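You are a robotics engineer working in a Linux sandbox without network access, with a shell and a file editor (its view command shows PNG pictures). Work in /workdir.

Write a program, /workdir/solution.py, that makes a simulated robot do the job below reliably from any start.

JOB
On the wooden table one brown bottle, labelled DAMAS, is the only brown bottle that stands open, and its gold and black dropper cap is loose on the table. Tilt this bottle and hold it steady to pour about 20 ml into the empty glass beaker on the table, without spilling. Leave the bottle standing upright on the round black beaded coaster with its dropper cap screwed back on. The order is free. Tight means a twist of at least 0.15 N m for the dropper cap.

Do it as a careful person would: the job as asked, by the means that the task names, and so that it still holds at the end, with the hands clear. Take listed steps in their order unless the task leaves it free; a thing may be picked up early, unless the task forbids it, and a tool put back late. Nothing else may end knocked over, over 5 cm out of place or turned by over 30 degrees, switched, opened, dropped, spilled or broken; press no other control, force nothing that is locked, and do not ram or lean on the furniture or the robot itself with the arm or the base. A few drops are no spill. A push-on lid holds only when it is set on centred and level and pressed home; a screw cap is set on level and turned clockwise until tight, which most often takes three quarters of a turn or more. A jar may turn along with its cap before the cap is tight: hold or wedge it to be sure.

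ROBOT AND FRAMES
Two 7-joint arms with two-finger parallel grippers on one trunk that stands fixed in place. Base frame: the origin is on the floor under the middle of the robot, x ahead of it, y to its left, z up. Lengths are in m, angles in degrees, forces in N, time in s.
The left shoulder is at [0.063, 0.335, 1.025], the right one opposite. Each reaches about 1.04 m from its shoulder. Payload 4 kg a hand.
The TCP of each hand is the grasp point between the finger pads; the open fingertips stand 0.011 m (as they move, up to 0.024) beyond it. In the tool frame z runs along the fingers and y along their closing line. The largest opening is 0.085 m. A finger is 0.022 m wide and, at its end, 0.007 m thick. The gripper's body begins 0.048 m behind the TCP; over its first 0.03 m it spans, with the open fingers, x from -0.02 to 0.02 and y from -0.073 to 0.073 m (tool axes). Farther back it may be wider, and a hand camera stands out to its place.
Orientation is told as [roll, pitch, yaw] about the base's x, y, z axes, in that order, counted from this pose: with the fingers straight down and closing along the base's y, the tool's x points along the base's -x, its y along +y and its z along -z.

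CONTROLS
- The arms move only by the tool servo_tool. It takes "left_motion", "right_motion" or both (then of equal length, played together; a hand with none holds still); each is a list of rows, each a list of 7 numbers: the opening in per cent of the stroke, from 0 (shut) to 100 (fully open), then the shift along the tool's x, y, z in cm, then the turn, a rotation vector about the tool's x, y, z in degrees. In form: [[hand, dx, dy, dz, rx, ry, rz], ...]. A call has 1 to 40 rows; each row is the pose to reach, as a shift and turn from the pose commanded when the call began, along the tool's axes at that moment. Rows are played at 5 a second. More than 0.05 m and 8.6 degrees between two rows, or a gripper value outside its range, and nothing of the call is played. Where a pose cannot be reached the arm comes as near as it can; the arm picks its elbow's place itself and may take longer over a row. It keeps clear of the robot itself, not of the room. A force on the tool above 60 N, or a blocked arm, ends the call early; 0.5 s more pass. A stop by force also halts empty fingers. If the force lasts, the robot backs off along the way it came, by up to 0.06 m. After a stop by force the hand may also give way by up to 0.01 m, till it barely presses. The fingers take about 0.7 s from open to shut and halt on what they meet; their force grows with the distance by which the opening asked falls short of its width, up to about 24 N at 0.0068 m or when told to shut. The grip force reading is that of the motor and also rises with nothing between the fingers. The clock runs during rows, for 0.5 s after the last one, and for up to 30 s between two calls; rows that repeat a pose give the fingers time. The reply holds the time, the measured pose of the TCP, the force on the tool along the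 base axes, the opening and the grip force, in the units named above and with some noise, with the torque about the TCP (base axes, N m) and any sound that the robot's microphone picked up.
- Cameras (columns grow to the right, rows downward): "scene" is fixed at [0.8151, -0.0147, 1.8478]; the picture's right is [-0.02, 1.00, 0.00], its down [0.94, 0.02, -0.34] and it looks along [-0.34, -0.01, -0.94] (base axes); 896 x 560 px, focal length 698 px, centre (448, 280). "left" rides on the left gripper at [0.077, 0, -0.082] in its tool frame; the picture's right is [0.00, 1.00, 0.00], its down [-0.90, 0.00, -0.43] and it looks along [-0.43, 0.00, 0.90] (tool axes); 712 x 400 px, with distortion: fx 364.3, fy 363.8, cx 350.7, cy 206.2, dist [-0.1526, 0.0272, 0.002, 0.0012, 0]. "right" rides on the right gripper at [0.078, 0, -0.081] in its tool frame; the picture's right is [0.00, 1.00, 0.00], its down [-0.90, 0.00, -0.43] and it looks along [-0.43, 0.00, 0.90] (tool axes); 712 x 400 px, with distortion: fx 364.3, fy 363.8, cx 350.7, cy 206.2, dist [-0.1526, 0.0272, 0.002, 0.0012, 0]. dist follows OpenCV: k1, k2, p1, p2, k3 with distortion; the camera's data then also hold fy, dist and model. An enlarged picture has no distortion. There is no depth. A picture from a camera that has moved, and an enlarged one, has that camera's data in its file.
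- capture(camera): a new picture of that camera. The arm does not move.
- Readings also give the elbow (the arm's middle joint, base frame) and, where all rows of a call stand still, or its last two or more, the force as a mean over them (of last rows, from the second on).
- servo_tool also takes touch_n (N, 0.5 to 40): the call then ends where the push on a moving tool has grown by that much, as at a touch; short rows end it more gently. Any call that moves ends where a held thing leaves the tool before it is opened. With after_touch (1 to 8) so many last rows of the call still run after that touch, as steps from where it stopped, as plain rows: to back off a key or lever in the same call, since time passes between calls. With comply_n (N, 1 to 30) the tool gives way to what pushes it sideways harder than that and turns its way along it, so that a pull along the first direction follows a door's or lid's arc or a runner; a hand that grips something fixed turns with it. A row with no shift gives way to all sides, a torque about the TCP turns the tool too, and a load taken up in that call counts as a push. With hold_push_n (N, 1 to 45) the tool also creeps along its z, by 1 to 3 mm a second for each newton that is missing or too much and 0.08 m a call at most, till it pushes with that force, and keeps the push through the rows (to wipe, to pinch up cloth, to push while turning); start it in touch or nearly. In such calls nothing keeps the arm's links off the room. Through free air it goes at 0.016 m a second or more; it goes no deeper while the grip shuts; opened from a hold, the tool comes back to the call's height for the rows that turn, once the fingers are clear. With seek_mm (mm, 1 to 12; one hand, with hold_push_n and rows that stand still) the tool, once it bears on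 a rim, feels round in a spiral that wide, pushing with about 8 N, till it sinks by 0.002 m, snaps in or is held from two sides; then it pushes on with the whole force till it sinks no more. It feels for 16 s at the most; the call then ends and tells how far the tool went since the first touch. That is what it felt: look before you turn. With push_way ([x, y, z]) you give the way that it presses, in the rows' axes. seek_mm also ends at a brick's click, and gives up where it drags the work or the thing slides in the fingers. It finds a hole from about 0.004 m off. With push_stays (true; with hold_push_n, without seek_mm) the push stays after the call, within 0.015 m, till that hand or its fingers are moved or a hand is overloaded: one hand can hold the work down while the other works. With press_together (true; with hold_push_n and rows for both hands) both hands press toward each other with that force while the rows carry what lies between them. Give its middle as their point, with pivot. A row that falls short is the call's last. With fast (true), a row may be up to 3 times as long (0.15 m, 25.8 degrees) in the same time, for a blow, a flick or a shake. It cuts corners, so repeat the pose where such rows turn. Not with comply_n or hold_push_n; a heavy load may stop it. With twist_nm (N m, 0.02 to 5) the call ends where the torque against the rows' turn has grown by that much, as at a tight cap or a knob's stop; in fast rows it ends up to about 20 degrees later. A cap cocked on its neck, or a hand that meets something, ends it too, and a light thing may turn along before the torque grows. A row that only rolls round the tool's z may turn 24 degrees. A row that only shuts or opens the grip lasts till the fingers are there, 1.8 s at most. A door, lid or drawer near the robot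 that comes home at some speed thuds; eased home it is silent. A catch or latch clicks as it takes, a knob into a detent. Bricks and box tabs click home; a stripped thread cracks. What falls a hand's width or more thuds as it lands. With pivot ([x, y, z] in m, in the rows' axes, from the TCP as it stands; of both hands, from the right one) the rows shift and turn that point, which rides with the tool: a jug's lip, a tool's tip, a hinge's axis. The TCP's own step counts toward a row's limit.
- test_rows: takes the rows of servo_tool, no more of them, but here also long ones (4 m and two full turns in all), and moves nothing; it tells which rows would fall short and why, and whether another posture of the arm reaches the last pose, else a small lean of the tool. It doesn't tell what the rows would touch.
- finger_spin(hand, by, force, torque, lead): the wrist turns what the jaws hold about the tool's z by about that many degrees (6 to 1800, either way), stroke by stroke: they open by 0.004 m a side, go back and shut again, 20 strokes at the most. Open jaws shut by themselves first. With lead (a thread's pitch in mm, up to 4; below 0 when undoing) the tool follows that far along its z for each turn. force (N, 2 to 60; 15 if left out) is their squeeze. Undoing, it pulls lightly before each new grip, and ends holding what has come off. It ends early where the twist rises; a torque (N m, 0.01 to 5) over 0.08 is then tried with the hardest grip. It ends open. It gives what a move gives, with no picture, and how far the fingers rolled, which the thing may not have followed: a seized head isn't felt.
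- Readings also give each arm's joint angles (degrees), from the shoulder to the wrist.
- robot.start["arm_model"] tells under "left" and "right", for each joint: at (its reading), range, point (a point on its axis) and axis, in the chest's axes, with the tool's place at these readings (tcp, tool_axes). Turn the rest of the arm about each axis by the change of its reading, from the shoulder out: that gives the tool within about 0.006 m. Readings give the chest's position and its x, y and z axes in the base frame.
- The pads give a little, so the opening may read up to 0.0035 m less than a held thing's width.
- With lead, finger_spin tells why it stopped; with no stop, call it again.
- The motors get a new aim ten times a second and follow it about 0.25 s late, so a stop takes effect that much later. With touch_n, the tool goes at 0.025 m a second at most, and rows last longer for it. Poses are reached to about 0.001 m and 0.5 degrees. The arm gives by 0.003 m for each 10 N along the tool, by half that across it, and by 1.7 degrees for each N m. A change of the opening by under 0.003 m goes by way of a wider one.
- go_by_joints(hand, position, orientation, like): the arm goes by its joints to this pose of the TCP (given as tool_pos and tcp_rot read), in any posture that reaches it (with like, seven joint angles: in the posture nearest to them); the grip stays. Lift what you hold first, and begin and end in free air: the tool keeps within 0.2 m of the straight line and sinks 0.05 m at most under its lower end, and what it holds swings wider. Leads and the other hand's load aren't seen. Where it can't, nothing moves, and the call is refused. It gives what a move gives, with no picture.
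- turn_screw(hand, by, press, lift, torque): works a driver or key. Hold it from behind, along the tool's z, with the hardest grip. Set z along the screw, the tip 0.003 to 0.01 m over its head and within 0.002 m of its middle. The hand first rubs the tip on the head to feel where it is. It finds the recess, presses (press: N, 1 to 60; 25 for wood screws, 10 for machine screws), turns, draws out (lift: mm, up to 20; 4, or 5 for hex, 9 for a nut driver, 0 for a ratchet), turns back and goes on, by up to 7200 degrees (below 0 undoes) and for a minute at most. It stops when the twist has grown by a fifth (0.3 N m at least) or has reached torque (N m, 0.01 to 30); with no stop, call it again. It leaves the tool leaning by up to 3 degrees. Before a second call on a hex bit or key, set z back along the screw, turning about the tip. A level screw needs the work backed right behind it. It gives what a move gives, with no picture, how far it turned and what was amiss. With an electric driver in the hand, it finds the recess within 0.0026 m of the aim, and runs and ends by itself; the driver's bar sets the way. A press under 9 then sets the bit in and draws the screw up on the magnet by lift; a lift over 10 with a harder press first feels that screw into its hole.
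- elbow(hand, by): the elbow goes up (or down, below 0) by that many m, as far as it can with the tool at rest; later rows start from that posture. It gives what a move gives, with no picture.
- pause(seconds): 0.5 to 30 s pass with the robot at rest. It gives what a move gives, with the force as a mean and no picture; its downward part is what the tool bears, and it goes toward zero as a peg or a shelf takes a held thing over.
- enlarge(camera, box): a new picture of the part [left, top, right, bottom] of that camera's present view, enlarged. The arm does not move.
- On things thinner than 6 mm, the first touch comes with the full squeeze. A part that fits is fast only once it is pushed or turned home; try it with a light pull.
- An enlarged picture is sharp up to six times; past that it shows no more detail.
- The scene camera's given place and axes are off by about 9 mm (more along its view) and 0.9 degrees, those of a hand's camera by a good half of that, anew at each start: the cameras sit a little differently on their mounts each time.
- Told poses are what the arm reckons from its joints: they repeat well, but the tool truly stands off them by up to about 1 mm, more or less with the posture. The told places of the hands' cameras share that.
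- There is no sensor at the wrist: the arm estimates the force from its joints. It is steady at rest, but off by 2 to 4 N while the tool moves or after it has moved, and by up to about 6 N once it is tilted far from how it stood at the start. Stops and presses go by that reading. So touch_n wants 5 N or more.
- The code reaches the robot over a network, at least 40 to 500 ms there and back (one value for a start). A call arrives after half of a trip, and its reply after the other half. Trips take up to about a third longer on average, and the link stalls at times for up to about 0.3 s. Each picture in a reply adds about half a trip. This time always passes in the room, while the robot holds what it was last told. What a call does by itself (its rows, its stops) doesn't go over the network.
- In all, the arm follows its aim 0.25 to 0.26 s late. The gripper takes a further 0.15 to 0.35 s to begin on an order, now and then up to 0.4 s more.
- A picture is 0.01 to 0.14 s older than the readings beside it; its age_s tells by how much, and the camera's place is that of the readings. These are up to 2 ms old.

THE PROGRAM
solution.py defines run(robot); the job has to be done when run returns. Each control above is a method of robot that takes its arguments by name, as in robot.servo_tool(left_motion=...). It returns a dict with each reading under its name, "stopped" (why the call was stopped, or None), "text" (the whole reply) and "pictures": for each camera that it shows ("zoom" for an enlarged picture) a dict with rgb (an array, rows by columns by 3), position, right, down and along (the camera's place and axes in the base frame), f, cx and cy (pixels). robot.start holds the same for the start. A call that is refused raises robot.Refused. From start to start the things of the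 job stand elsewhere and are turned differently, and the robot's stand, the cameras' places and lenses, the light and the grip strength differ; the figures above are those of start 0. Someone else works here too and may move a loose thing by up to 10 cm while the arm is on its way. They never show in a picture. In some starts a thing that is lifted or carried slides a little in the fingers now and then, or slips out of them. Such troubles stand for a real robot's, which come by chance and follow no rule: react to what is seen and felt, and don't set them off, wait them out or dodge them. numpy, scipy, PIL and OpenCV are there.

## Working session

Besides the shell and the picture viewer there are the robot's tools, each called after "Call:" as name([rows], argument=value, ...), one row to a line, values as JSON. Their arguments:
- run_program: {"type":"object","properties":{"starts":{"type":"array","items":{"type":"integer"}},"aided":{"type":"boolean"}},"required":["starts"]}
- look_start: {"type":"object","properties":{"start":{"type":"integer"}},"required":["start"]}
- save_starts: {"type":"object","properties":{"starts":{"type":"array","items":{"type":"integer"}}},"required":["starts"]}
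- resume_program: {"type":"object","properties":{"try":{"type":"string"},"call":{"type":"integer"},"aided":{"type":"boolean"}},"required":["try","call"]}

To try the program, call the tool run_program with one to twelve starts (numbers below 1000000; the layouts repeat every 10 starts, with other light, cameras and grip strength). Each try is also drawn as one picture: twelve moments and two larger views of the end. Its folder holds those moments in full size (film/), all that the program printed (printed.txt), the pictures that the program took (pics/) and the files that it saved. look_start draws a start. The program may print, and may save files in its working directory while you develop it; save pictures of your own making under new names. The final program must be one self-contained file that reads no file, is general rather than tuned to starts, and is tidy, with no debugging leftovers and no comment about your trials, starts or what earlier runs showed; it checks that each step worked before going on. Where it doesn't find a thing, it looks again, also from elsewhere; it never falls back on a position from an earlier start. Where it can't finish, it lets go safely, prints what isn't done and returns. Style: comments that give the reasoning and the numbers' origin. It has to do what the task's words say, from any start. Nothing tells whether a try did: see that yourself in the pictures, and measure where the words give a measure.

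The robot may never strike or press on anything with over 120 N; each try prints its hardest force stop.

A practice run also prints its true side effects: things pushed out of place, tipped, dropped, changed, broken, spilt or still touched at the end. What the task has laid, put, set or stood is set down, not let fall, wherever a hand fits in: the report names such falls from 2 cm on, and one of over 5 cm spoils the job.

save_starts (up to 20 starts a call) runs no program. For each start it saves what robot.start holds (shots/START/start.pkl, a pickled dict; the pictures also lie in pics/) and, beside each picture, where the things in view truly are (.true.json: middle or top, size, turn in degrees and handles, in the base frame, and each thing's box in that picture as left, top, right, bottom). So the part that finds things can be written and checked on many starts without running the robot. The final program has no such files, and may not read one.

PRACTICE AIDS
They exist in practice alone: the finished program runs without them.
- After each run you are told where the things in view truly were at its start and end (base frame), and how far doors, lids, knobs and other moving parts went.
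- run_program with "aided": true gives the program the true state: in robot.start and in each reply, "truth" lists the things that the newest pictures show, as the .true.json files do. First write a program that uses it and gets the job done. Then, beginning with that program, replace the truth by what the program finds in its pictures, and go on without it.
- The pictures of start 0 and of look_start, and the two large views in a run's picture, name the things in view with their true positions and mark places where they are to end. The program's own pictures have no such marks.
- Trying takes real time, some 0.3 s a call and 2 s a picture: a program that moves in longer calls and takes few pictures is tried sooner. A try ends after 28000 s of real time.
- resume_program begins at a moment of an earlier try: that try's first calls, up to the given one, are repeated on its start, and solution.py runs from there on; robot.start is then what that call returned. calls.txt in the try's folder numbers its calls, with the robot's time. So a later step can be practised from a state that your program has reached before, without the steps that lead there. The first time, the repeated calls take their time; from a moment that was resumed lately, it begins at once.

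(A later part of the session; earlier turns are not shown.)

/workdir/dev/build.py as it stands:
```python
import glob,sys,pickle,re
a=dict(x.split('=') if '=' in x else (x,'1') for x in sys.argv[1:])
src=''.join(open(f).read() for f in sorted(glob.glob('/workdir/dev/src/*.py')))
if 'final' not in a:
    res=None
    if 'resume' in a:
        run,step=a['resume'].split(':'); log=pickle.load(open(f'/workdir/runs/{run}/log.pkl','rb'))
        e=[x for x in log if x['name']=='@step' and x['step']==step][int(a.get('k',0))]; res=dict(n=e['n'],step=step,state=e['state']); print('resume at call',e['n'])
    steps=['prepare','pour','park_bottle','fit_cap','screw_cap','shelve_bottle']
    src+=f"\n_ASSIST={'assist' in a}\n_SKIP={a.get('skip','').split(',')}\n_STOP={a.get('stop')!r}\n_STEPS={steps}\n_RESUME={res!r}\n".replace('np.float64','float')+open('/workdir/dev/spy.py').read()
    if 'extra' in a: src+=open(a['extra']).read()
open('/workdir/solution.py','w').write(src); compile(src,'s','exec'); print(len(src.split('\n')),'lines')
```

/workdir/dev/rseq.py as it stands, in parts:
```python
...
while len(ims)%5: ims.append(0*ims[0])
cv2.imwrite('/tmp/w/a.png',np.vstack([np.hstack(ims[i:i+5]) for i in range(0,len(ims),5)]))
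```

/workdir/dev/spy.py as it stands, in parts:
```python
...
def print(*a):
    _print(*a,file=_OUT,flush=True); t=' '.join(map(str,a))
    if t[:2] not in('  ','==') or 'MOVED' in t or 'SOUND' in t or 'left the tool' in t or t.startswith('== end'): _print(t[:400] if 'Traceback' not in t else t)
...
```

Call:
run_program(starts=[562040,19391,778802,40513,683724,205635,94146,371257,826468,53979,460111,999005])

```text
start 562040: the program ran to its end; ended at 395 s after 211 calls; force stops 0; side effects: none; picture: runs/029_start562040/film.png
truly, at the start (base frame, m): dropper bottle middle [0.77, 0.05, 1.003], turned -90.0 degrees; glass beaker middle [0.679, -0.158, 0.977], turned -172.0 degrees; beaded black coaster middle [0.601, -0.026, 0.951], turned 81.0 degrees; dropper cap middle [0.677, 0.11, 0.955], turned -90.0 degrees
truly, at the end (base frame, m): dropper bottle middle [0.598, -0.023, 1.01], turned -77.0 degrees; glass beaker middle [0.679, -0.158, 0.977], turned -172.0 degrees; beaded black coaster middle [0.601, -0.026, 0.951], turned 81.0 degrees; dropper cap middle [0.598, -0.023, 1.031], turned 41.0 degrees; short plastic pipette middle [0.833, -0.244, 0.945], turned 16.0 degrees; long glass funnel middle [0.915, -0.151, 1.043], turned -90.0 degrees; small glass funnel middle [0.925, -0.089, 0.985], turned -90.0 degrees; short plastic pipette middle [0.876, -0.247, 0.945], turned 6.0 degrees
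The beaker holds about 19 ml.
Done: the bottle stands capped on the coaster.

start 19391: the program ran to its end; ended at 374 s after 222 calls; force stops 0; side effects: none; picture: runs/029_start19391/film.png
truly, at the start (base frame, m): dropper bottle middle [0.667, 0.172, 1.003], turned -86.0 degrees; glass beaker middle [0.81, -0.1, 0.977], turned -90.0 degrees; beaded black coaster middle [0.602, -0.055, 0.951], turned 91.0 degrees; dropper cap middle [0.677, 0.11, 0.955], turned -90.0 degrees
truly, at the end (base frame, m): dropper bottle middle [0.601, -0.052, 1.01], turned -74.0 degrees; glass beaker middle [0.81, -0.1, 0.977], turned -90.0 degrees; beaded black coaster middle [0.602, -0.055, 0.951], turned 91.0 degrees; dropper cap middle [0.601, -0.052, 1.031], turned 41.0 degrees; short plastic pipette middle [0.833, -0.244, 0.945], turned 16.0 degrees; long glass funnel middle [0.915, -0.151, 1.043], turned -90.0 degrees; short plastic pipette middle [0.876, -0.247, 0.945], turned 6.0 degrees; small glass funnel middle [0.925, -0.089, 0.985], turned -90.0 degrees
The beaker holds about 20 ml.
Done: the bottle stands capped on the coaster.

start 778802: the program ran to its end; ended at 404 s after 207 calls; force stops 0; side effects: none; picture: runs/029_start778802/film.png
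truly, at the start (base frame, m): dropper bottle middle [0.77, 0.1, 1.003], turned -90.0 degrees; glass beaker middle [0.81, -0.05, 0.977], turned -90.0 degrees; beaded black coaster middle [0.602, -0.007, 0.951], turned 6.0 degrees; dropper cap middle [0.677, 0.16, 0.955], turned -90.0 degrees
truly, at the end (base frame, m): dropper bottle middle [0.6, -0.006, 1.01], turned -77.0 degrees; glass beaker middle [0.81, -0.05, 0.977], turned -90.0 degrees; beaded black coaster middle [0.602, -0.007, 0.951], turned 6.0 degrees; dropper cap middle [0.6, -0.006, 1.031], turned 40.0 degrees; short plastic pipette middle [0.833, -0.194, 0.945], turned 16.0 degrees; long glass funnel middle [0.915, -0.101, 1.043], turned -90.0 degrees; short plastic pipette middle [0.876, -0.197, 0.945], turned 6.0 degrees; small glass funnel middle [0.925, -0.039, 0.985], turned -90.0 degrees
The beaker holds about 20 ml.
Done: the bottle stands capped on the coaster.

start 40513: the program ran to its end; ended at 403 s after 232 calls; force stops 0; side effects: none; picture: runs/029_start40513/film.png
truly, at the start (base frame, m): dropper bottle middle [0.77, 0.05, 1.003], turned -90.0 degrees; glass beaker middle [0.81, -0.1, 0.977], turned -90.0 degrees; beaded black coaster middle [0.633, -0.05, 0.951], turned 84.0 degrees; dropper cap middle [0.677, 0.11, 0.955], turned -90.0 degrees
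truly, at the end (base frame, m): dropper bottle middle [0.634, -0.048, 1.01], turned -79.0 degrees; glass beaker middle [0.81, -0.1, 0.977], turned -90.0 degrees; beaded black coaster middle [0.633, -0.05, 0.951], turned 84.0 degrees; dropper cap middle [0.634, -0.048, 1.031], turned 41.0 degrees; short plastic pipette middle [0.833, -0.244, 0.945], turned 16.0 degrees; long glass funnel middle [0.915, -0.151, 1.043], turned -90.0 degrees; short plastic pipette middle [0.876, -0.247, 0.945], turned 6.0 degrees; small glass funnel middle [0.925, -0.089, 0.985], turned -90.0 degrees; small glass funnel middle [0.856, 0.166, 0.985], turned -90.0 degrees
The beaker holds about 19 ml.
Done: the bottle stands capped on the coaster.

start 683724: the program ran to its end; ended at 448 s after 277 calls; force stops 0; side effects: none; picture: runs/029_start683724/film.png
truly, at the start (base frame, m): dropper bottle middle [0.676, 0.074, 1.003], turned -27.0 degrees; glass beaker middle [0.86, -0.05, 0.977], turned -90.0 degrees; beaded black coaster middle [0.683, -0.062, 0.951], turned -72.0 degrees; dropper cap middle [0.726, 0.16, 0.955], turned -90.0 degrees
truly, at the end (base frame, m): dropper bottle middle [0.683, -0.06, 1.01], turned 18.0 degrees; glass beaker middle [0.86, -0.05, 0.977], turned -90.0 degrees; beaded black coaster middle [0.683, -0.062, 0.951], turned -72.0 degrees; dropper cap middle [0.683, -0.06, 1.031], turned 42.0 degrees; short plastic pipette middle [0.883, -0.194, 0.945], turned 16.0 degrees; short plastic pipette middle [0.926, -0.197, 0.945], turned 6.0 degrees; long glass funnel middle [0.965, -0.101, 1.043], turned -90.0 degrees; small glass funnel middle [0.975, -0.039, 0.985], turned -90.0 degrees
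Trying again, as the bottle has slipped in the right hand.
Trying again, as the bottle has slipped in the right hand.
The beaker holds about 20 ml.
Done: the bottle stands capped on the coaster.

start 205635: the program ran to its end; ended at 357 s after 253 calls; force stops 0; side effects: none; picture: runs/029_start205635/film.png
truly, at the start (base frame, m): dropper bottle middle [0.638, 0.15, 1.003], turned -19.0 degrees; glass beaker middle [0.647, -0.253, 0.977], turned -175.0 degrees; beaded black coaster middle [0.682, -0.127, 0.951], turned -90.0 degrees; dropper cap middle [0.677, 0.06, 0.955], turned -90.0 degrees
truly, at the end (base frame, m): dropper bottle middle [0.601, 0.25, 1.003], turned 32.0 degrees; glass beaker middle [0.647, -0.253, 0.977], turned -175.0 degrees; beaded black coaster middle [0.682, -0.127, 0.951], turned -90.0 degrees; dropper cap middle [0.675, 0.018, 0.953], turned 87.0 degrees; short plastic pipette middle [0.8, 0.181, 0.945], turned 178.0 degrees; small glass funnel middle [0.856, 0.116, 0.985], turned -90.0 degrees; long plastic pipette middle [0.775, 0.246, 0.947], turned -177.0 degrees; long glass funnel middle [0.925, 0.113, 1.045], turned -90.0 degrees; small glass funnel middle [0.925, -0.139, 0.985], turned -90.0 degrees; long glass funnel middle [0.915, -0.201, 1.043], turned -90.0 degrees; short plastic pipette middle [0.833, -0.294, 0.945], turned 16.0 degrees
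The beaker holds about 21 ml.
Not done: setting the cap on, screwing it tight, standing the bottle on the coaster. The reason: the cap doesn't go onto the neck.

start 94146: the program ran to its end; ended at 438 s after 246 calls; force stops 0; side effects: none; picture: runs/029_start94146/film.png
truly, at the start (base frame, m): dropper bottle middle [0.634, 0.081, 1.003], turned -47.0 degrees; glass beaker middle [0.81, -0.05, 0.977], turned -90.0 degrees; beaded black coaster middle [0.602, -0.064, 0.951], turned 2.0 degrees; dropper cap middle [0.677, 0.16, 0.955], turned -90.0 degrees
truly, at the end (base frame, m): dropper bottle middle [0.603, -0.063, 1.01], turned -48.0 degrees; glass beaker middle [0.81, -0.05, 0.977], turned -90.0 degrees; beaded black coaster middle [0.602, -0.064, 0.951], turned 2.0 degrees; dropper cap middle [0.603, -0.063, 1.031], turned 37.0 degrees; short plastic pipette middle [0.833, -0.194, 0.945], turned 16.0 degrees; short plastic pipette middle [0.876, -0.197, 0.945], turned 6.0 degrees; long glass funnel middle [0.915, -0.101, 1.043], turned -90.0 degrees; small glass funnel middle [0.925, -0.039, 0.985], turned -90.0 degrees
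Trying again, as the bottle has slipped in the right hand.
The beaker holds about 20 ml.
Trying again, as the capped bottle has slipped in the right hand.
Done: the bottle stands capped on the coaster.

start 371257: the program ran to its end; ended at 352 s after 208 calls; force stops 0; side effects: none; picture: runs/029_start371257/film.png
truly, at the start (base frame, m): dropper bottle middle [0.82, 0.05, 1.003], turned -90.0 degrees; glass beaker middle [0.86, -0.1, 0.977], turned -90.0 degrees; beaded black coaster middle [0.678, -0.088, 0.951], turned 8.0 degrees; dropper cap middle [0.727, 0.11, 0.955], turned -90.0 degrees
truly, at the end (base frame, m): dropper bottle middle [0.678, -0.086, 1.01], turned -75.0 degrees; glass beaker middle [0.86, -0.1, 0.977], turned -90.0 degrees; beaded black coaster middle [0.678, -0.088, 0.951], turned 8.0 degrees; dropper cap middle [0.678, -0.086, 1.031], turned 42.0 degrees; short plastic pipette middle [0.883, -0.244, 0.945], turned 16.0 degrees; short plastic pipette middle [0.926, -0.247, 0.945], turned 6.0 degrees; long glass funnel middle [0.965, -0.151, 1.043], turned -90.0 degrees; small glass funnel middle [0.975, -0.089, 0.985], turned -90.0 degrees
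The beaker holds about 20 ml.
Done: the bottle stands capped on the coaster.

start 826468: the program ran to its end; ended at 413 s after 245 calls; force stops 0; side effects: none; picture: runs/029_start826468/film.png
truly, at the start (base frame, m): dropper bottle middle [0.82, 0.05, 1.003], turned -90.0 degrees; glass beaker middle [0.716, -0.202, 0.977], turned -65.0 degrees; beaded black coaster middle [0.66, -0.061, 0.951], turned 70.0 degrees
truly, at the end (base frame, m): dropper bottle middle [0.662, -0.055, 1.01], turned -72.0 degrees; glass beaker middle [0.716, -0.202, 0.977], turned -65.0 degrees; beaded black coaster middle [0.66, -0.061, 0.951], turned 70.0 degrees; dropper cap middle [0.662, -0.055, 1.031], turned 20.0 degrees; short plastic pipette middle [0.883, -0.244, 0.945], turned 16.0 degrees; long glass funnel middle [0.965, -0.151, 1.043], turned -90.0 degrees; short plastic pipette middle [0.926, -0.247, 0.945], turned 6.0 degrees; small glass funnel middle [0.975, -0.089, 0.985], turned -90.0 degrees
The beaker holds about 21 ml.
Done: the bottle stands capped on the coaster.

start 53979: the program ran to its end; ended at 388 s after 228 calls; force stops 0; side effects: none; picture: runs/029_start53979/film.png
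truly, at the start (base frame, m): dropper bottle middle [0.688, 0.051, 1.003], turned -159.0 degrees; glass beaker middle [0.86, -0.1, 0.977], turned -90.0 degrees; beaded black coaster middle [0.673, -0.1, 0.951], turned 6.0 degrees; dropper cap middle [0.727, 0.11, 0.955], turned -90.0 degrees
truly, at the end (base frame, m): dropper bottle middle [0.67, -0.099, 1.01], turned -177.0 degrees; glass beaker middle [0.86, -0.1, 0.977], turned -90.0 degrees; beaded black coaster middle [0.673, -0.1, 0.951], turned 6.0 degrees; dropper cap middle [0.67, -0.099, 1.031], turned 54.0 degrees; short plastic pipette middle [0.883, -0.244, 0.945], turned 16.0 degrees; short plastic pipette middle [0.926, -0.247, 0.945], turned 6.0 degrees; long glass funnel middle [0.965, -0.151, 1.043], turned -90.0 degrees; small glass funnel middle [0.975, -0.089, 0.985], turned -90.0 degrees
The beaker holds about 20 ml.
Trying again, as the capped bottle has slipped in the right hand.
Done: the bottle stands capped on the coaster.

start 460111: the program ran to its end; ended at 443 s after 245 calls; force stops 0; side effects: none; picture: runs/029_start460111/film.png
truly, at the start (base frame, m): dropper bottle middle [0.667, 0.172, 1.003], turned -86.0 degrees; glass beaker middle [0.81, -0.1, 0.977], turned -90.0 degrees; beaded black coaster middle [0.602, -0.055, 0.951], turned 91.0 degrees; dropper cap middle [0.676, 0.11, 0.955], turned -90.0 degrees
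truly, at the end (base frame, m): dropper bottle middle [0.605, -0.051, 1.01], turned -72.0 degrees; glass beaker middle [0.81, -0.1, 0.977], turned -90.0 degrees; beaded black coaster middle [0.602, -0.055, 0.951], turned 91.0 degrees; dropper cap middle [0.605, -0.051, 1.031], turned 57.0 degrees; short plastic pipette middle [0.833, -0.244, 0.945], turned 16.0 degrees; long glass funnel middle [0.915, -0.151, 1.043], turned -90.0 degrees; short plastic pipette middle [0.876, -0.247, 0.945], turned 6.0 degrees; small glass funnel middle [0.925, -0.089, 0.985], turned -90.0 degrees
The beaker holds about 20 ml.
Done: the bottle stands capped on the coaster.

start 999005: the program ran to its end; ended at 408 s after 244 calls; force stops 0; side effects: none; picture: runs/029_start999005/film.png
truly, at the start (base frame, m): dropper bottle middle [0.638, 0.15, 1.003], turned -19.0 degrees; glass beaker middle [0.647, -0.253, 0.977], turned -175.0 degrees; beaded black coaster middle [0.682, -0.127, 0.951], turned -90.0 degrees; dropper cap middle [0.677, 0.06, 0.955], turned -90.0 degrees
truly, at the end (base frame, m): dropper bottle middle [0.682, -0.128, 1.01], turned 10.0 degrees; glass beaker middle [0.647, -0.253, 0.977], turned -175.0 degrees; beaded black coaster middle [0.682, -0.127, 0.951], turned -90.0 degrees; dropper cap middle [0.682, -0.128, 1.031], turned 21.0 degrees; short plastic pipette middle [0.833, -0.294, 0.945], turned 16.0 degrees; long glass funnel middle [0.915, -0.201, 1.043], turned -90.0 degrees; short plastic pipette middle [0.876, -0.297, 0.945], turned 6.0 degrees; small glass funnel middle [0.925, -0.139, 0.985], turned -90.0 degrees; small glass funnel middle [0.856, 0.116, 0.985], turned -90.0 degrees; short plastic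 pipette middle [0.8, 0.181, 0.945], turned 178.0 degrees
The beaker holds about 21 ml.
Done: the bottle stands capped on the coaster.
```

```bash
cd /workdir && cmp solution.py dev/final_v3.py && awk '$1>150{printf "%s:%s:%s ",$1,$2,substr($4,1,3)}' runs/029_start205635/calls.txt; echo; ls runs/029_start205635/pics | grep png | tail -34 | tr '\n' ' '; python3 - <<'E'
import glob,cv2,numpy as np
fs=sorted(glob.glob('/workdir/runs/029_start205635/pics/*.png'))
z=[i for i,f in enumerate(fs) if 'zoom' in f]
fs=fs[z[-9]-2:][:20]
ims=[]
for f in fs:
    im=cv2.imread(f); s=min(384/im.shape[1],260/im.shape[0]); im=cv2.resize(im,None,fx=s,fy=s,interpolation=cv2.INTER_AREA)
    c=np.zeros((260,384,3),np.uint8); c[:im.shape[0],:im.shape[1]]=im; cv2.putText(c,f.split('/')[-1][:-4],(3,14),0,0.5,(0,255,255),1); ims.append(c)
while len(ims)%5: ims.append(0*ims[0])
cv2.imwrite('/tmp/w/a.png',np.vstack([np.hstack(ims[i:i+5]) for i in range(0,len(ims),5)]))
E
```

```text
151:212.1:cap 152:213.5:enl 153:215.6:ser 154:217.5:ser 155:219.3:ser 156:222.5:ser 157:224.1:go_ 158:225.4:ser 159:227.8:ser 160:230.2:ser 161:232.4:ser 162:235.2:ser 163:235.3:cap 164:235.4:enl 165:237.5:ser 166:238.3:ser 167:240.5:ser 168:240.6:cap 169:242.4:ser 170:242.5:cap 171:245.1:ser 172:247.4:ser 173:247.5:cap 174:247.8:cap 175:248.1:enl 176:250.4:ser 177:252.1:ser 178:253.2:pau 179:255.2:ser 180:257.1:ser 181:258.9:ser 182:260.3:ser 183:262.8:ser 184:262.8:cap 185:263.0:enl 186:265.1:ser 187:265.9:ser 188:268.1:ser 189:268.2:cap 190:269.9:ser 191:270.0:cap 192:272.7:ser 193:274.8:ser 194:274.9:cap 195:275.2:cap 196:275.5:enl 197:277.7:ser 198:279.5:ser 199:280.6:pau 200:282.6:ser 201:284.0:ser 202:285.8:ser 203:287.2:ser 204:289.6:ser 205:289.7:cap 206:289.8:enl 207:291.9:ser 208:292.7:ser 209:294.9:ser 210:295.0:cap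 211:296.8:ser 212:296.9:cap 213:299.5:ser 214:301.6:ser 215:301.7:cap 216:302.0:cap 217:302.2:enl 218:304.5:ser 219:306.2:ser 220:307.3:pau 221:309.3:ser 222:310.7:ser 223:312.5:ser 224:313.9:ser 225:316.3:ser 226:316.4:cap 227:316.5:enl 228:318.6:ser 229:319.4:ser 230:321.6:ser 231:321.7:cap 232:323.5:ser 233:323.6:cap 234:326.2:ser 235:328.5:ser 236:328.6:cap 237:329.0:cap 238:329.2:enl 239:331.5:ser 240:333.2:ser 241:334.3:pau 242:336.3:ser 243:338.2:ser 244:340.0:ser 245:341.4:ser 246:343.0:ser 247:345.2:ser 248:347.3:ser 249:351.4:ser 250:352.8:ser 251:354.5:ser 252:355.6:pau 253:357.0:ser 
161_right.png 163_right.png 170_right.png 176_left.png 178_left.png 179_zoom.png 192_right.png 193_zoom.png 197_right.png 200_right.png 203_right.png 204_left.png 205_zoom.png 215_right.png 216_zoom.png 220_right.png 223_right.png 226_right.png 227_left.png 228_zoom.png 238_right.png 239_zoom.png 243_right.png 245_right.png 249_right.png 250_left.png 251_zoom.png 260_right.png 261_zoom.png 266_right.png 268_right.png 271_right.png 272_left.png 273_zoom.png 
```

View /tmp/w/a.png

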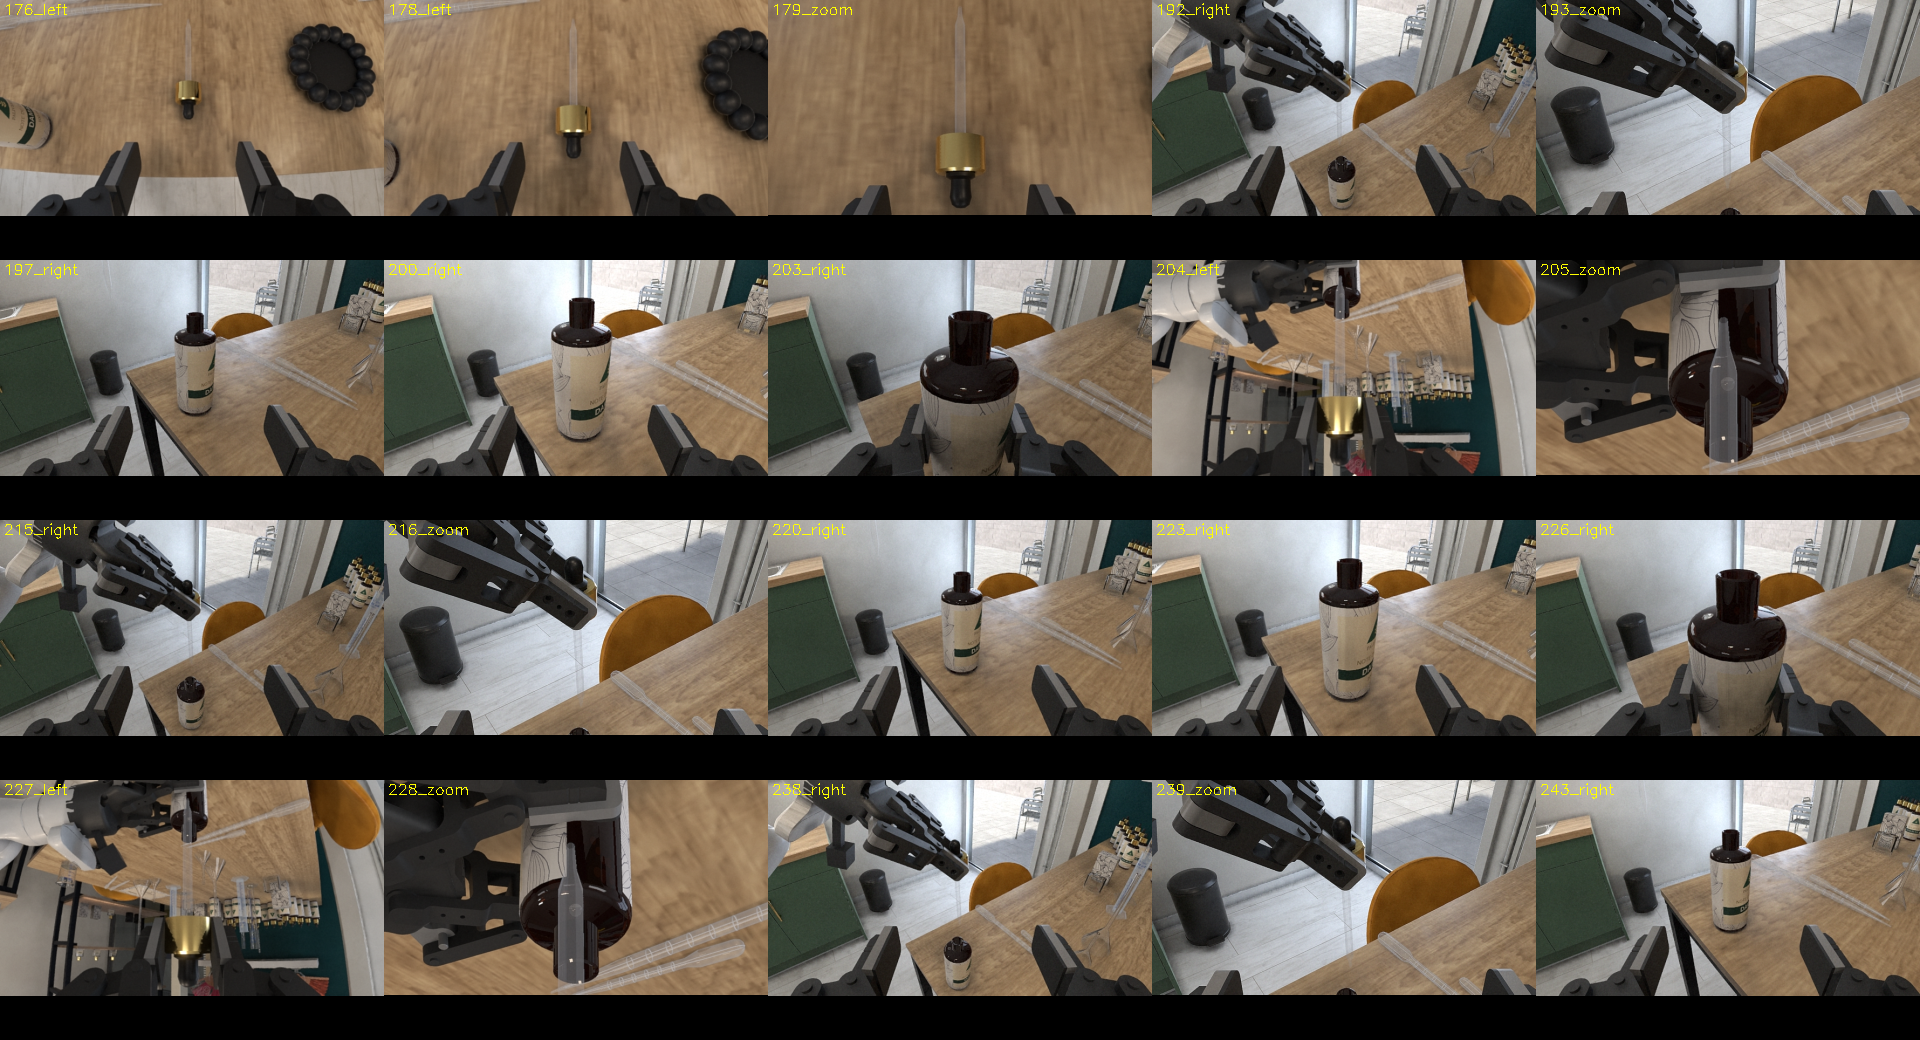

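```bash
cd /workdir && cat > solution.py <<'E'
def run(robot):
    for l in robot.start['text'].split('\n'):
        if 'pos' in l or 'rot' in l or 'stop' in l or 'width' in l or 'wrist_force' in l: print(l)
    print(robot.start['stopped'])
    for c in ('right','left'):
        r=robot.capture(camera=c)
    for t in r['truth']:
        if 'dropper' in t['name']: print(t)
E
python3 - <<'E'
import cv2,numpy as np
ims=[cv2.imread(f'/workdir/runs/029_start205635/pics/{n}_zoom.png') for n in (193,216)]
print(ims[0].shape)
cv2.imwrite('/tmp/w/b.png',cv2.resize(np.hstack(ims),None,fx=1.3,fy=1.3,interpolation=cv2.INTER_CUBIC))
E
```

```text
(398, 712, 3)
```

Call:
resume_program(try="029_start205635", call=177, aided=true)

```text
start 205635: the program ran to its end; ended at 252 s after 2 calls; force stops 0; side effects: essence damas is still touched; essence damas/cap is still touched; picture: runs/030_start205635/film.png
truly, at the start (base frame, m): dropper bottle middle [0.638, 0.15, 1.003], turned -19.0 degrees; glass beaker middle [0.647, -0.253, 0.977], turned -175.0 degrees; beaded black coaster middle [0.682, -0.127, 0.951], turned -90.0 degrees; dropper cap middle [0.677, 0.06, 0.955], turned -90.0 degrees
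truly, at the end (base frame, m): dropper bottle middle [0.601, 0.251, 1.003], turned 33.0 degrees; glass beaker middle [0.647, -0.253, 0.977], turned -175.0 degrees; beaded black coaster middle [0.682, -0.127, 0.951], turned -90.0 degrees; dropper cap middle [0.606, 0.248, 1.132], turned 38.0 degrees; long plastic pipette middle [0.775, 0.246, 0.947], turned -177.0 degrees; short plastic pipette middle [0.8, 0.181, 0.945], turned 178.0 degrees; small glass funnel middle [0.856, 0.116, 0.985], turned -90.0 degrees; long glass funnel middle [0.925, 0.113, 1.045], turned -90.0 degrees
left_tool_pos: [0.5964, 0.2553, 1.181]
left_tcp_rot: [0.2, -50.6, -34.9]
left_wrist_force: [-0.3, -1.5, 1.1]
left_width: 0.0279
right_tool_pos: [0.5983, 0.2478, 1.0032]
right_tcp_rot: [1.3, 84.1, -124.1]
right_wrist_force: [-0.5, -0.6, 2.9]
right_width: 0.0441
chest position: [-0.0001, -0.0001, 1.0248]
stopped in row 6 (left hand): the force on the tool changed by as much as was asked; the commanded pose now lies on the row's line, as far along as the tool got
stopped in row 6 (left hand): the force on the tool changed by as much as was asked; the commanded pose now lies on the row's line, as far along as the tool got
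{'name': 'dropper bottle', 'centre': [0.601, 0.251, 1.003], 'size': [0.048, 0.048, 0.127], 'yaw': 33.0, 'tilt': 0, 'foot_top_z': [0.94, 1.067]}
{'name': 'dropper cap', 'centre': [0.606, 0.248, 1.132], 'size': [0.029, 0.029, 0.131], 'yaw': 38.0, 'tilt': 0, 'foot_top_z': [1.067, 1.198]}
```

Call:
save_starts(starts=[205635])

```text
shots/205635: start.pkl, pics/000_scene.true.json, pics/000_right.true.json, pics/000_left.true.json
```

View /tmp/w/b.png

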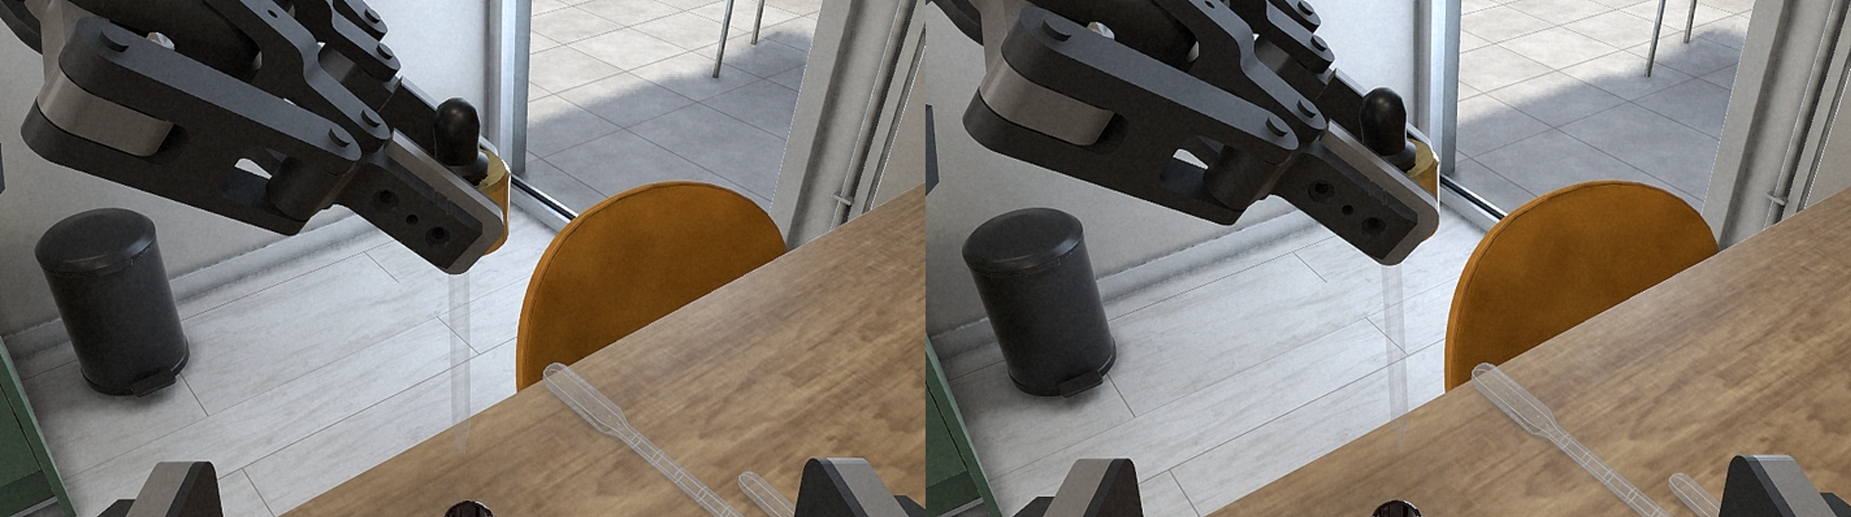

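```bash
cd /workdir && python3 dev/build.py final && diff solution.py dev/final_v3.py && wc -l solution.py && cat dev/src/70_gauge*
```

```text
1469 lines
1468 solution.py
# ---------------------------------------------------------------- gauges

# The glass shows by thin dark lines: one up each wall and one round the foot (radii, height; m).
WALL_LINE, FOOT_LINE, FOOT_HEIGHT = 0.0231, 0.0235, 0.001
BORE, BEAKER_FLOOR = 0.0239, 0.0015     # inner radius by the spacing of the scale, and floor


def log_colours(view, points):
    return np.log(view.sample(view.pixels(points), 0.7) + 5)


def dark_line(profile, span):
    """How much darker each place of a profile is than those span entries to either side."""
    padded = np.pad(profile, span, mode="edge")
    return np.minimum(padded[:-2 * span], padded[2 * span:]) - profile


def arc(radius, heading, spread):
    return radius * np.array([bearing(heading + angle) for angle in np.linspace(-spread, spread, 41)])


def locate_glass(view, guess):
    """The beaker's foot, from a close side view of it, up to 12 mm from a guess; or None."""
    eye = view.camera.at
    side = bearing(heading_of(guess - eye) + 90)
    across, heights = np.arange(-0.042, 0.042, 0.0001), np.arange(0.010, 0.036, 0.0005)
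    # The median over the height keeps upright lines and drops wood grain and things behind.
    colours = log_colours(view, guess + np.outer(across, side) + heights[:, None, None] * Z)
    grey, blue = (np.median(np.gradient(tone, axis=1), axis=0)
                  for tone in (colours.mean(-1), colours[..., 2] - colours[..., 0]))
    line = np.maximum(dark_line(np.cumsum(grey), 7), 0)
    edge, unrest = (np.convolve(np.hypot(grey, 2 * blue), np.ones(span), "same") for span in (11, 31))
    # The glass ends in an edge 2 mm outside each wall line, and beyond that the picture is calm.
    # The edge counts by itself too, since drops or a reflection may hide the line.
    walls = [np.sqrt((line + 0.1) * np.roll(edge, 19 * way)) - np.roll(unrest, 43 * way) for way in (1, -1)]
    scales = (across - across[:, None]) / (2 * WALL_LINE)
    pairs = np.where(np.abs(scales - 1) < 0.07, walls[0][:, None] + walls[1], -1)
    first, second = np.unravel_index(pairs.argmax(), pairs.shape)
    if min(walls[0][first], walls[1][second]) < 0.05:
        return None
    # The walls' spacing gives the distance, and then the foot's line gives the height.
    foot = eye + (guess + (across[first] + across[second]) / 2 * side - eye) / scales[first, second]
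    foot[2] = guess[2]
    lifts = np.arange(-0.006, 0.006, 0.0001)
    tone = log_colours(view, foot + arc(FOOT_LINE, heading_of(eye - foot), 60) + lifts[:, None, None] * Z)
    return foot + (lifts[dark_line(tone.mean(axis=(1, 2)), 7).argmax()] - FOOT_HEIGHT) * Z


class Level:
    """Reads the beaker's contents in close side views, against a view of it while it was empty."""

    HEIGHTS = np.arange(0.002, 0.028, 0.0001)

    def __init__(self):
        self.foot, self.eye, self.wet = None, None, False
        self.dry_tint, self.background = 0.0, 0.0

    def aim(self, view, foot):
        if self.wet:
            # Liquid hides the line that gives the foot's height, so that height stays as it was.
            self.background *= max(apart(foot, self.foot), apart(view.camera.at, self.eye)) < 0.005
            self.foot = np.append(foot[:2], self.foot[2])
        else:
            self.foot, self.eye = foot, view.camera.at
            self.dry_tint = self.floor_tint(view)
            # Edges of things behind the glass are discounted; the floor's own stands for no liquid.
            self.background = np.maximum(self.edges(view), 0) * (self.HEIGHTS > 0.0045)

    def floor_tint(self, view):
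        """How blue the beaker's floor looks: a puddle is bluer than wood, a shadow only darker."""
        rings = np.array([arc(radius, 0, 180) for radius in np.arange(0.002, 0.018, 0.001)])
        colours = log_colours(view, self.foot + 0.003 * Z + rings)
        return (colours[..., 2] - colours[..., 0]).mean()

    def edges(self, view):
        """How much each height looks like the near and the far edge of a surface.

        The near edge is dark above and light below, the far edge bluer below than above. The
        clips keep the printed scale and drops on the wall from outvoting a whole arc.
        """
        facing, lifts = heading_of(view.camera.at - self.foot), self.HEIGHTS[:, None, None] * Z
        front, back = (log_colours(view, self.foot + arc(BORE, heading, 50) + lifts)
                       for heading in (facing, facing + 180))
        grey, blue = front.mean(-1), cv2.blur(back[..., 2] - back[..., 0], (1, 13))
        return np.array([np.pad(np.clip(grey[:-6] - grey[6:], -0.3, 0.3).mean(axis=1), 3),
                         np.pad(np.clip(blue[:-20] - blue[20:], -0.15, 0.15).mean(axis=1), 10, mode="edge")])

    def read(self, view):
        """Millilitres, and whether they are at rest; only then is the near edge crisp."""
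        near, far = self.edges(view) - self.background
        best = np.where(far > 0.025, near + 1.5 * far, 0).argmax()
        calm = min(near[best], 2 * far[best]) > 0.15
        millilitres = 1e6 * np.pi * BORE ** 2 * (self.HEIGHTS[best] - BEAKER_FLOOR)
        # The first drops turn the floor 3 % bluer; the bare floor itself reads up to 3 ml.
        self.wet = self.wet or self.floor_tint(view) > self.dry_tint + 0.025 or (calm and millilitres > 5)
        return (float(millilitres), calm) if self.wet else (0.0, True)


def hanging_cap(view, guess):
    """The held cap's pose, from a close side view; None if its bulb isn't within 12 mm of a guess.

    The fingers hide the collar. The dark bulb gives the place, and the faint tube the swing about it.
    """
    ahead = bearing(heading_of(guess.at - view.camera.at))
    side = np.cross(Z, ahead)
    cap, support = fit(view, [BULB], guess, 0.012, (side, Z))
    if support[0] < 0.4:
        return None
    bulb, swings = cap.carry(0.022 * Z), np.arange(-15, 15.1, 0.2)
    tube = cap.carry(np.outer(np.linspace(-0.032, -0.087, 56), Z))
    tubes = np.array([(tube - bulb) @ turn(ahead, swing).T + bulb for swing in swings])
    steps = []
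    for way in (side, -side):
        inside, outside = (log_colours(view, tubes + (TUBE_RADIUS + gap) * way) for gap in (-0.0007, 0.0007))
        steps.append((inside - outside).reshape(len(swings), 7, 8, 3).mean(axis=2))
    # Each stretch of the tube differs from both its sides in the same sense, as no single edge does.
    band = np.minimum(np.abs(np.median([*steps, 0 * steps[0]], axis=0)), 0.06).max(axis=2).mean(axis=1)
    # In doubt the smaller swing is the likelier one.
    score = np.convolve(band, np.ones(3) / 3, "same") - 0.0007 * np.abs(swings)
    return cap.turned(turn(ahead, swings[score.argmax()]), bulb)


def tube_offset(view, bottle):
    """How far the cap's tube stands off the middle of the neck, across this view.

    In the dark mouth, 13 mm wide, the tube shows as a pale band of half that width, whatever lies
    behind the bottle.
    """
    bottle, _ = refine(view, [NECK, SHOULDER], bottle, (X, Y, Z))
    mouth = bottle.carry(BOTTLE_HEIGHT * Z)
    ahead = bearing(heading_of(mouth - view.camera.at))
    side, across = np.cross(Z, ahead), np.arange(-0.006, 0.006, 0.0001)
    points = mouth + np.outer(across, side) + np.linspace(-0.003, 0.003, 13)[:, None, None] * ahead
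    tone = np.median(log_colours(view, points).mean(-1), axis=0)
    tone = np.minimum(tone, np.percentile(tone, 70))    # no glint may outshine the tube
    offsets = across[np.abs(across) < 0.004]
    bands = np.abs(across - offsets[:, None]) < TUBE_RADIUS
    match = (bands - bands.mean(axis=1, keepdims=True)) @ tone / bands.std(axis=1)
    return offsets[match.argmax()] * side


def collar_height(view, bottle):
    """Height over the bottle's foot of a cap that sits on its neck; infinite if none is seen."""
    bottle, _ = refine(view, [SHOULDER, LABEL], bottle, (X, Y, Z))
    ahead = bearing(heading_of(bottle.at - view.camera.at))
    cap, support = fit(view, [BULB, FLANGE, COLLAR], bottle @ Pose(TIGHT * Z), 0.012,
                       (np.cross(Z, ahead), Z), ahead, 8)
    return (bottle.inverse() @ cap).at[2] if support.mean() > 0.35 else np.inf
```

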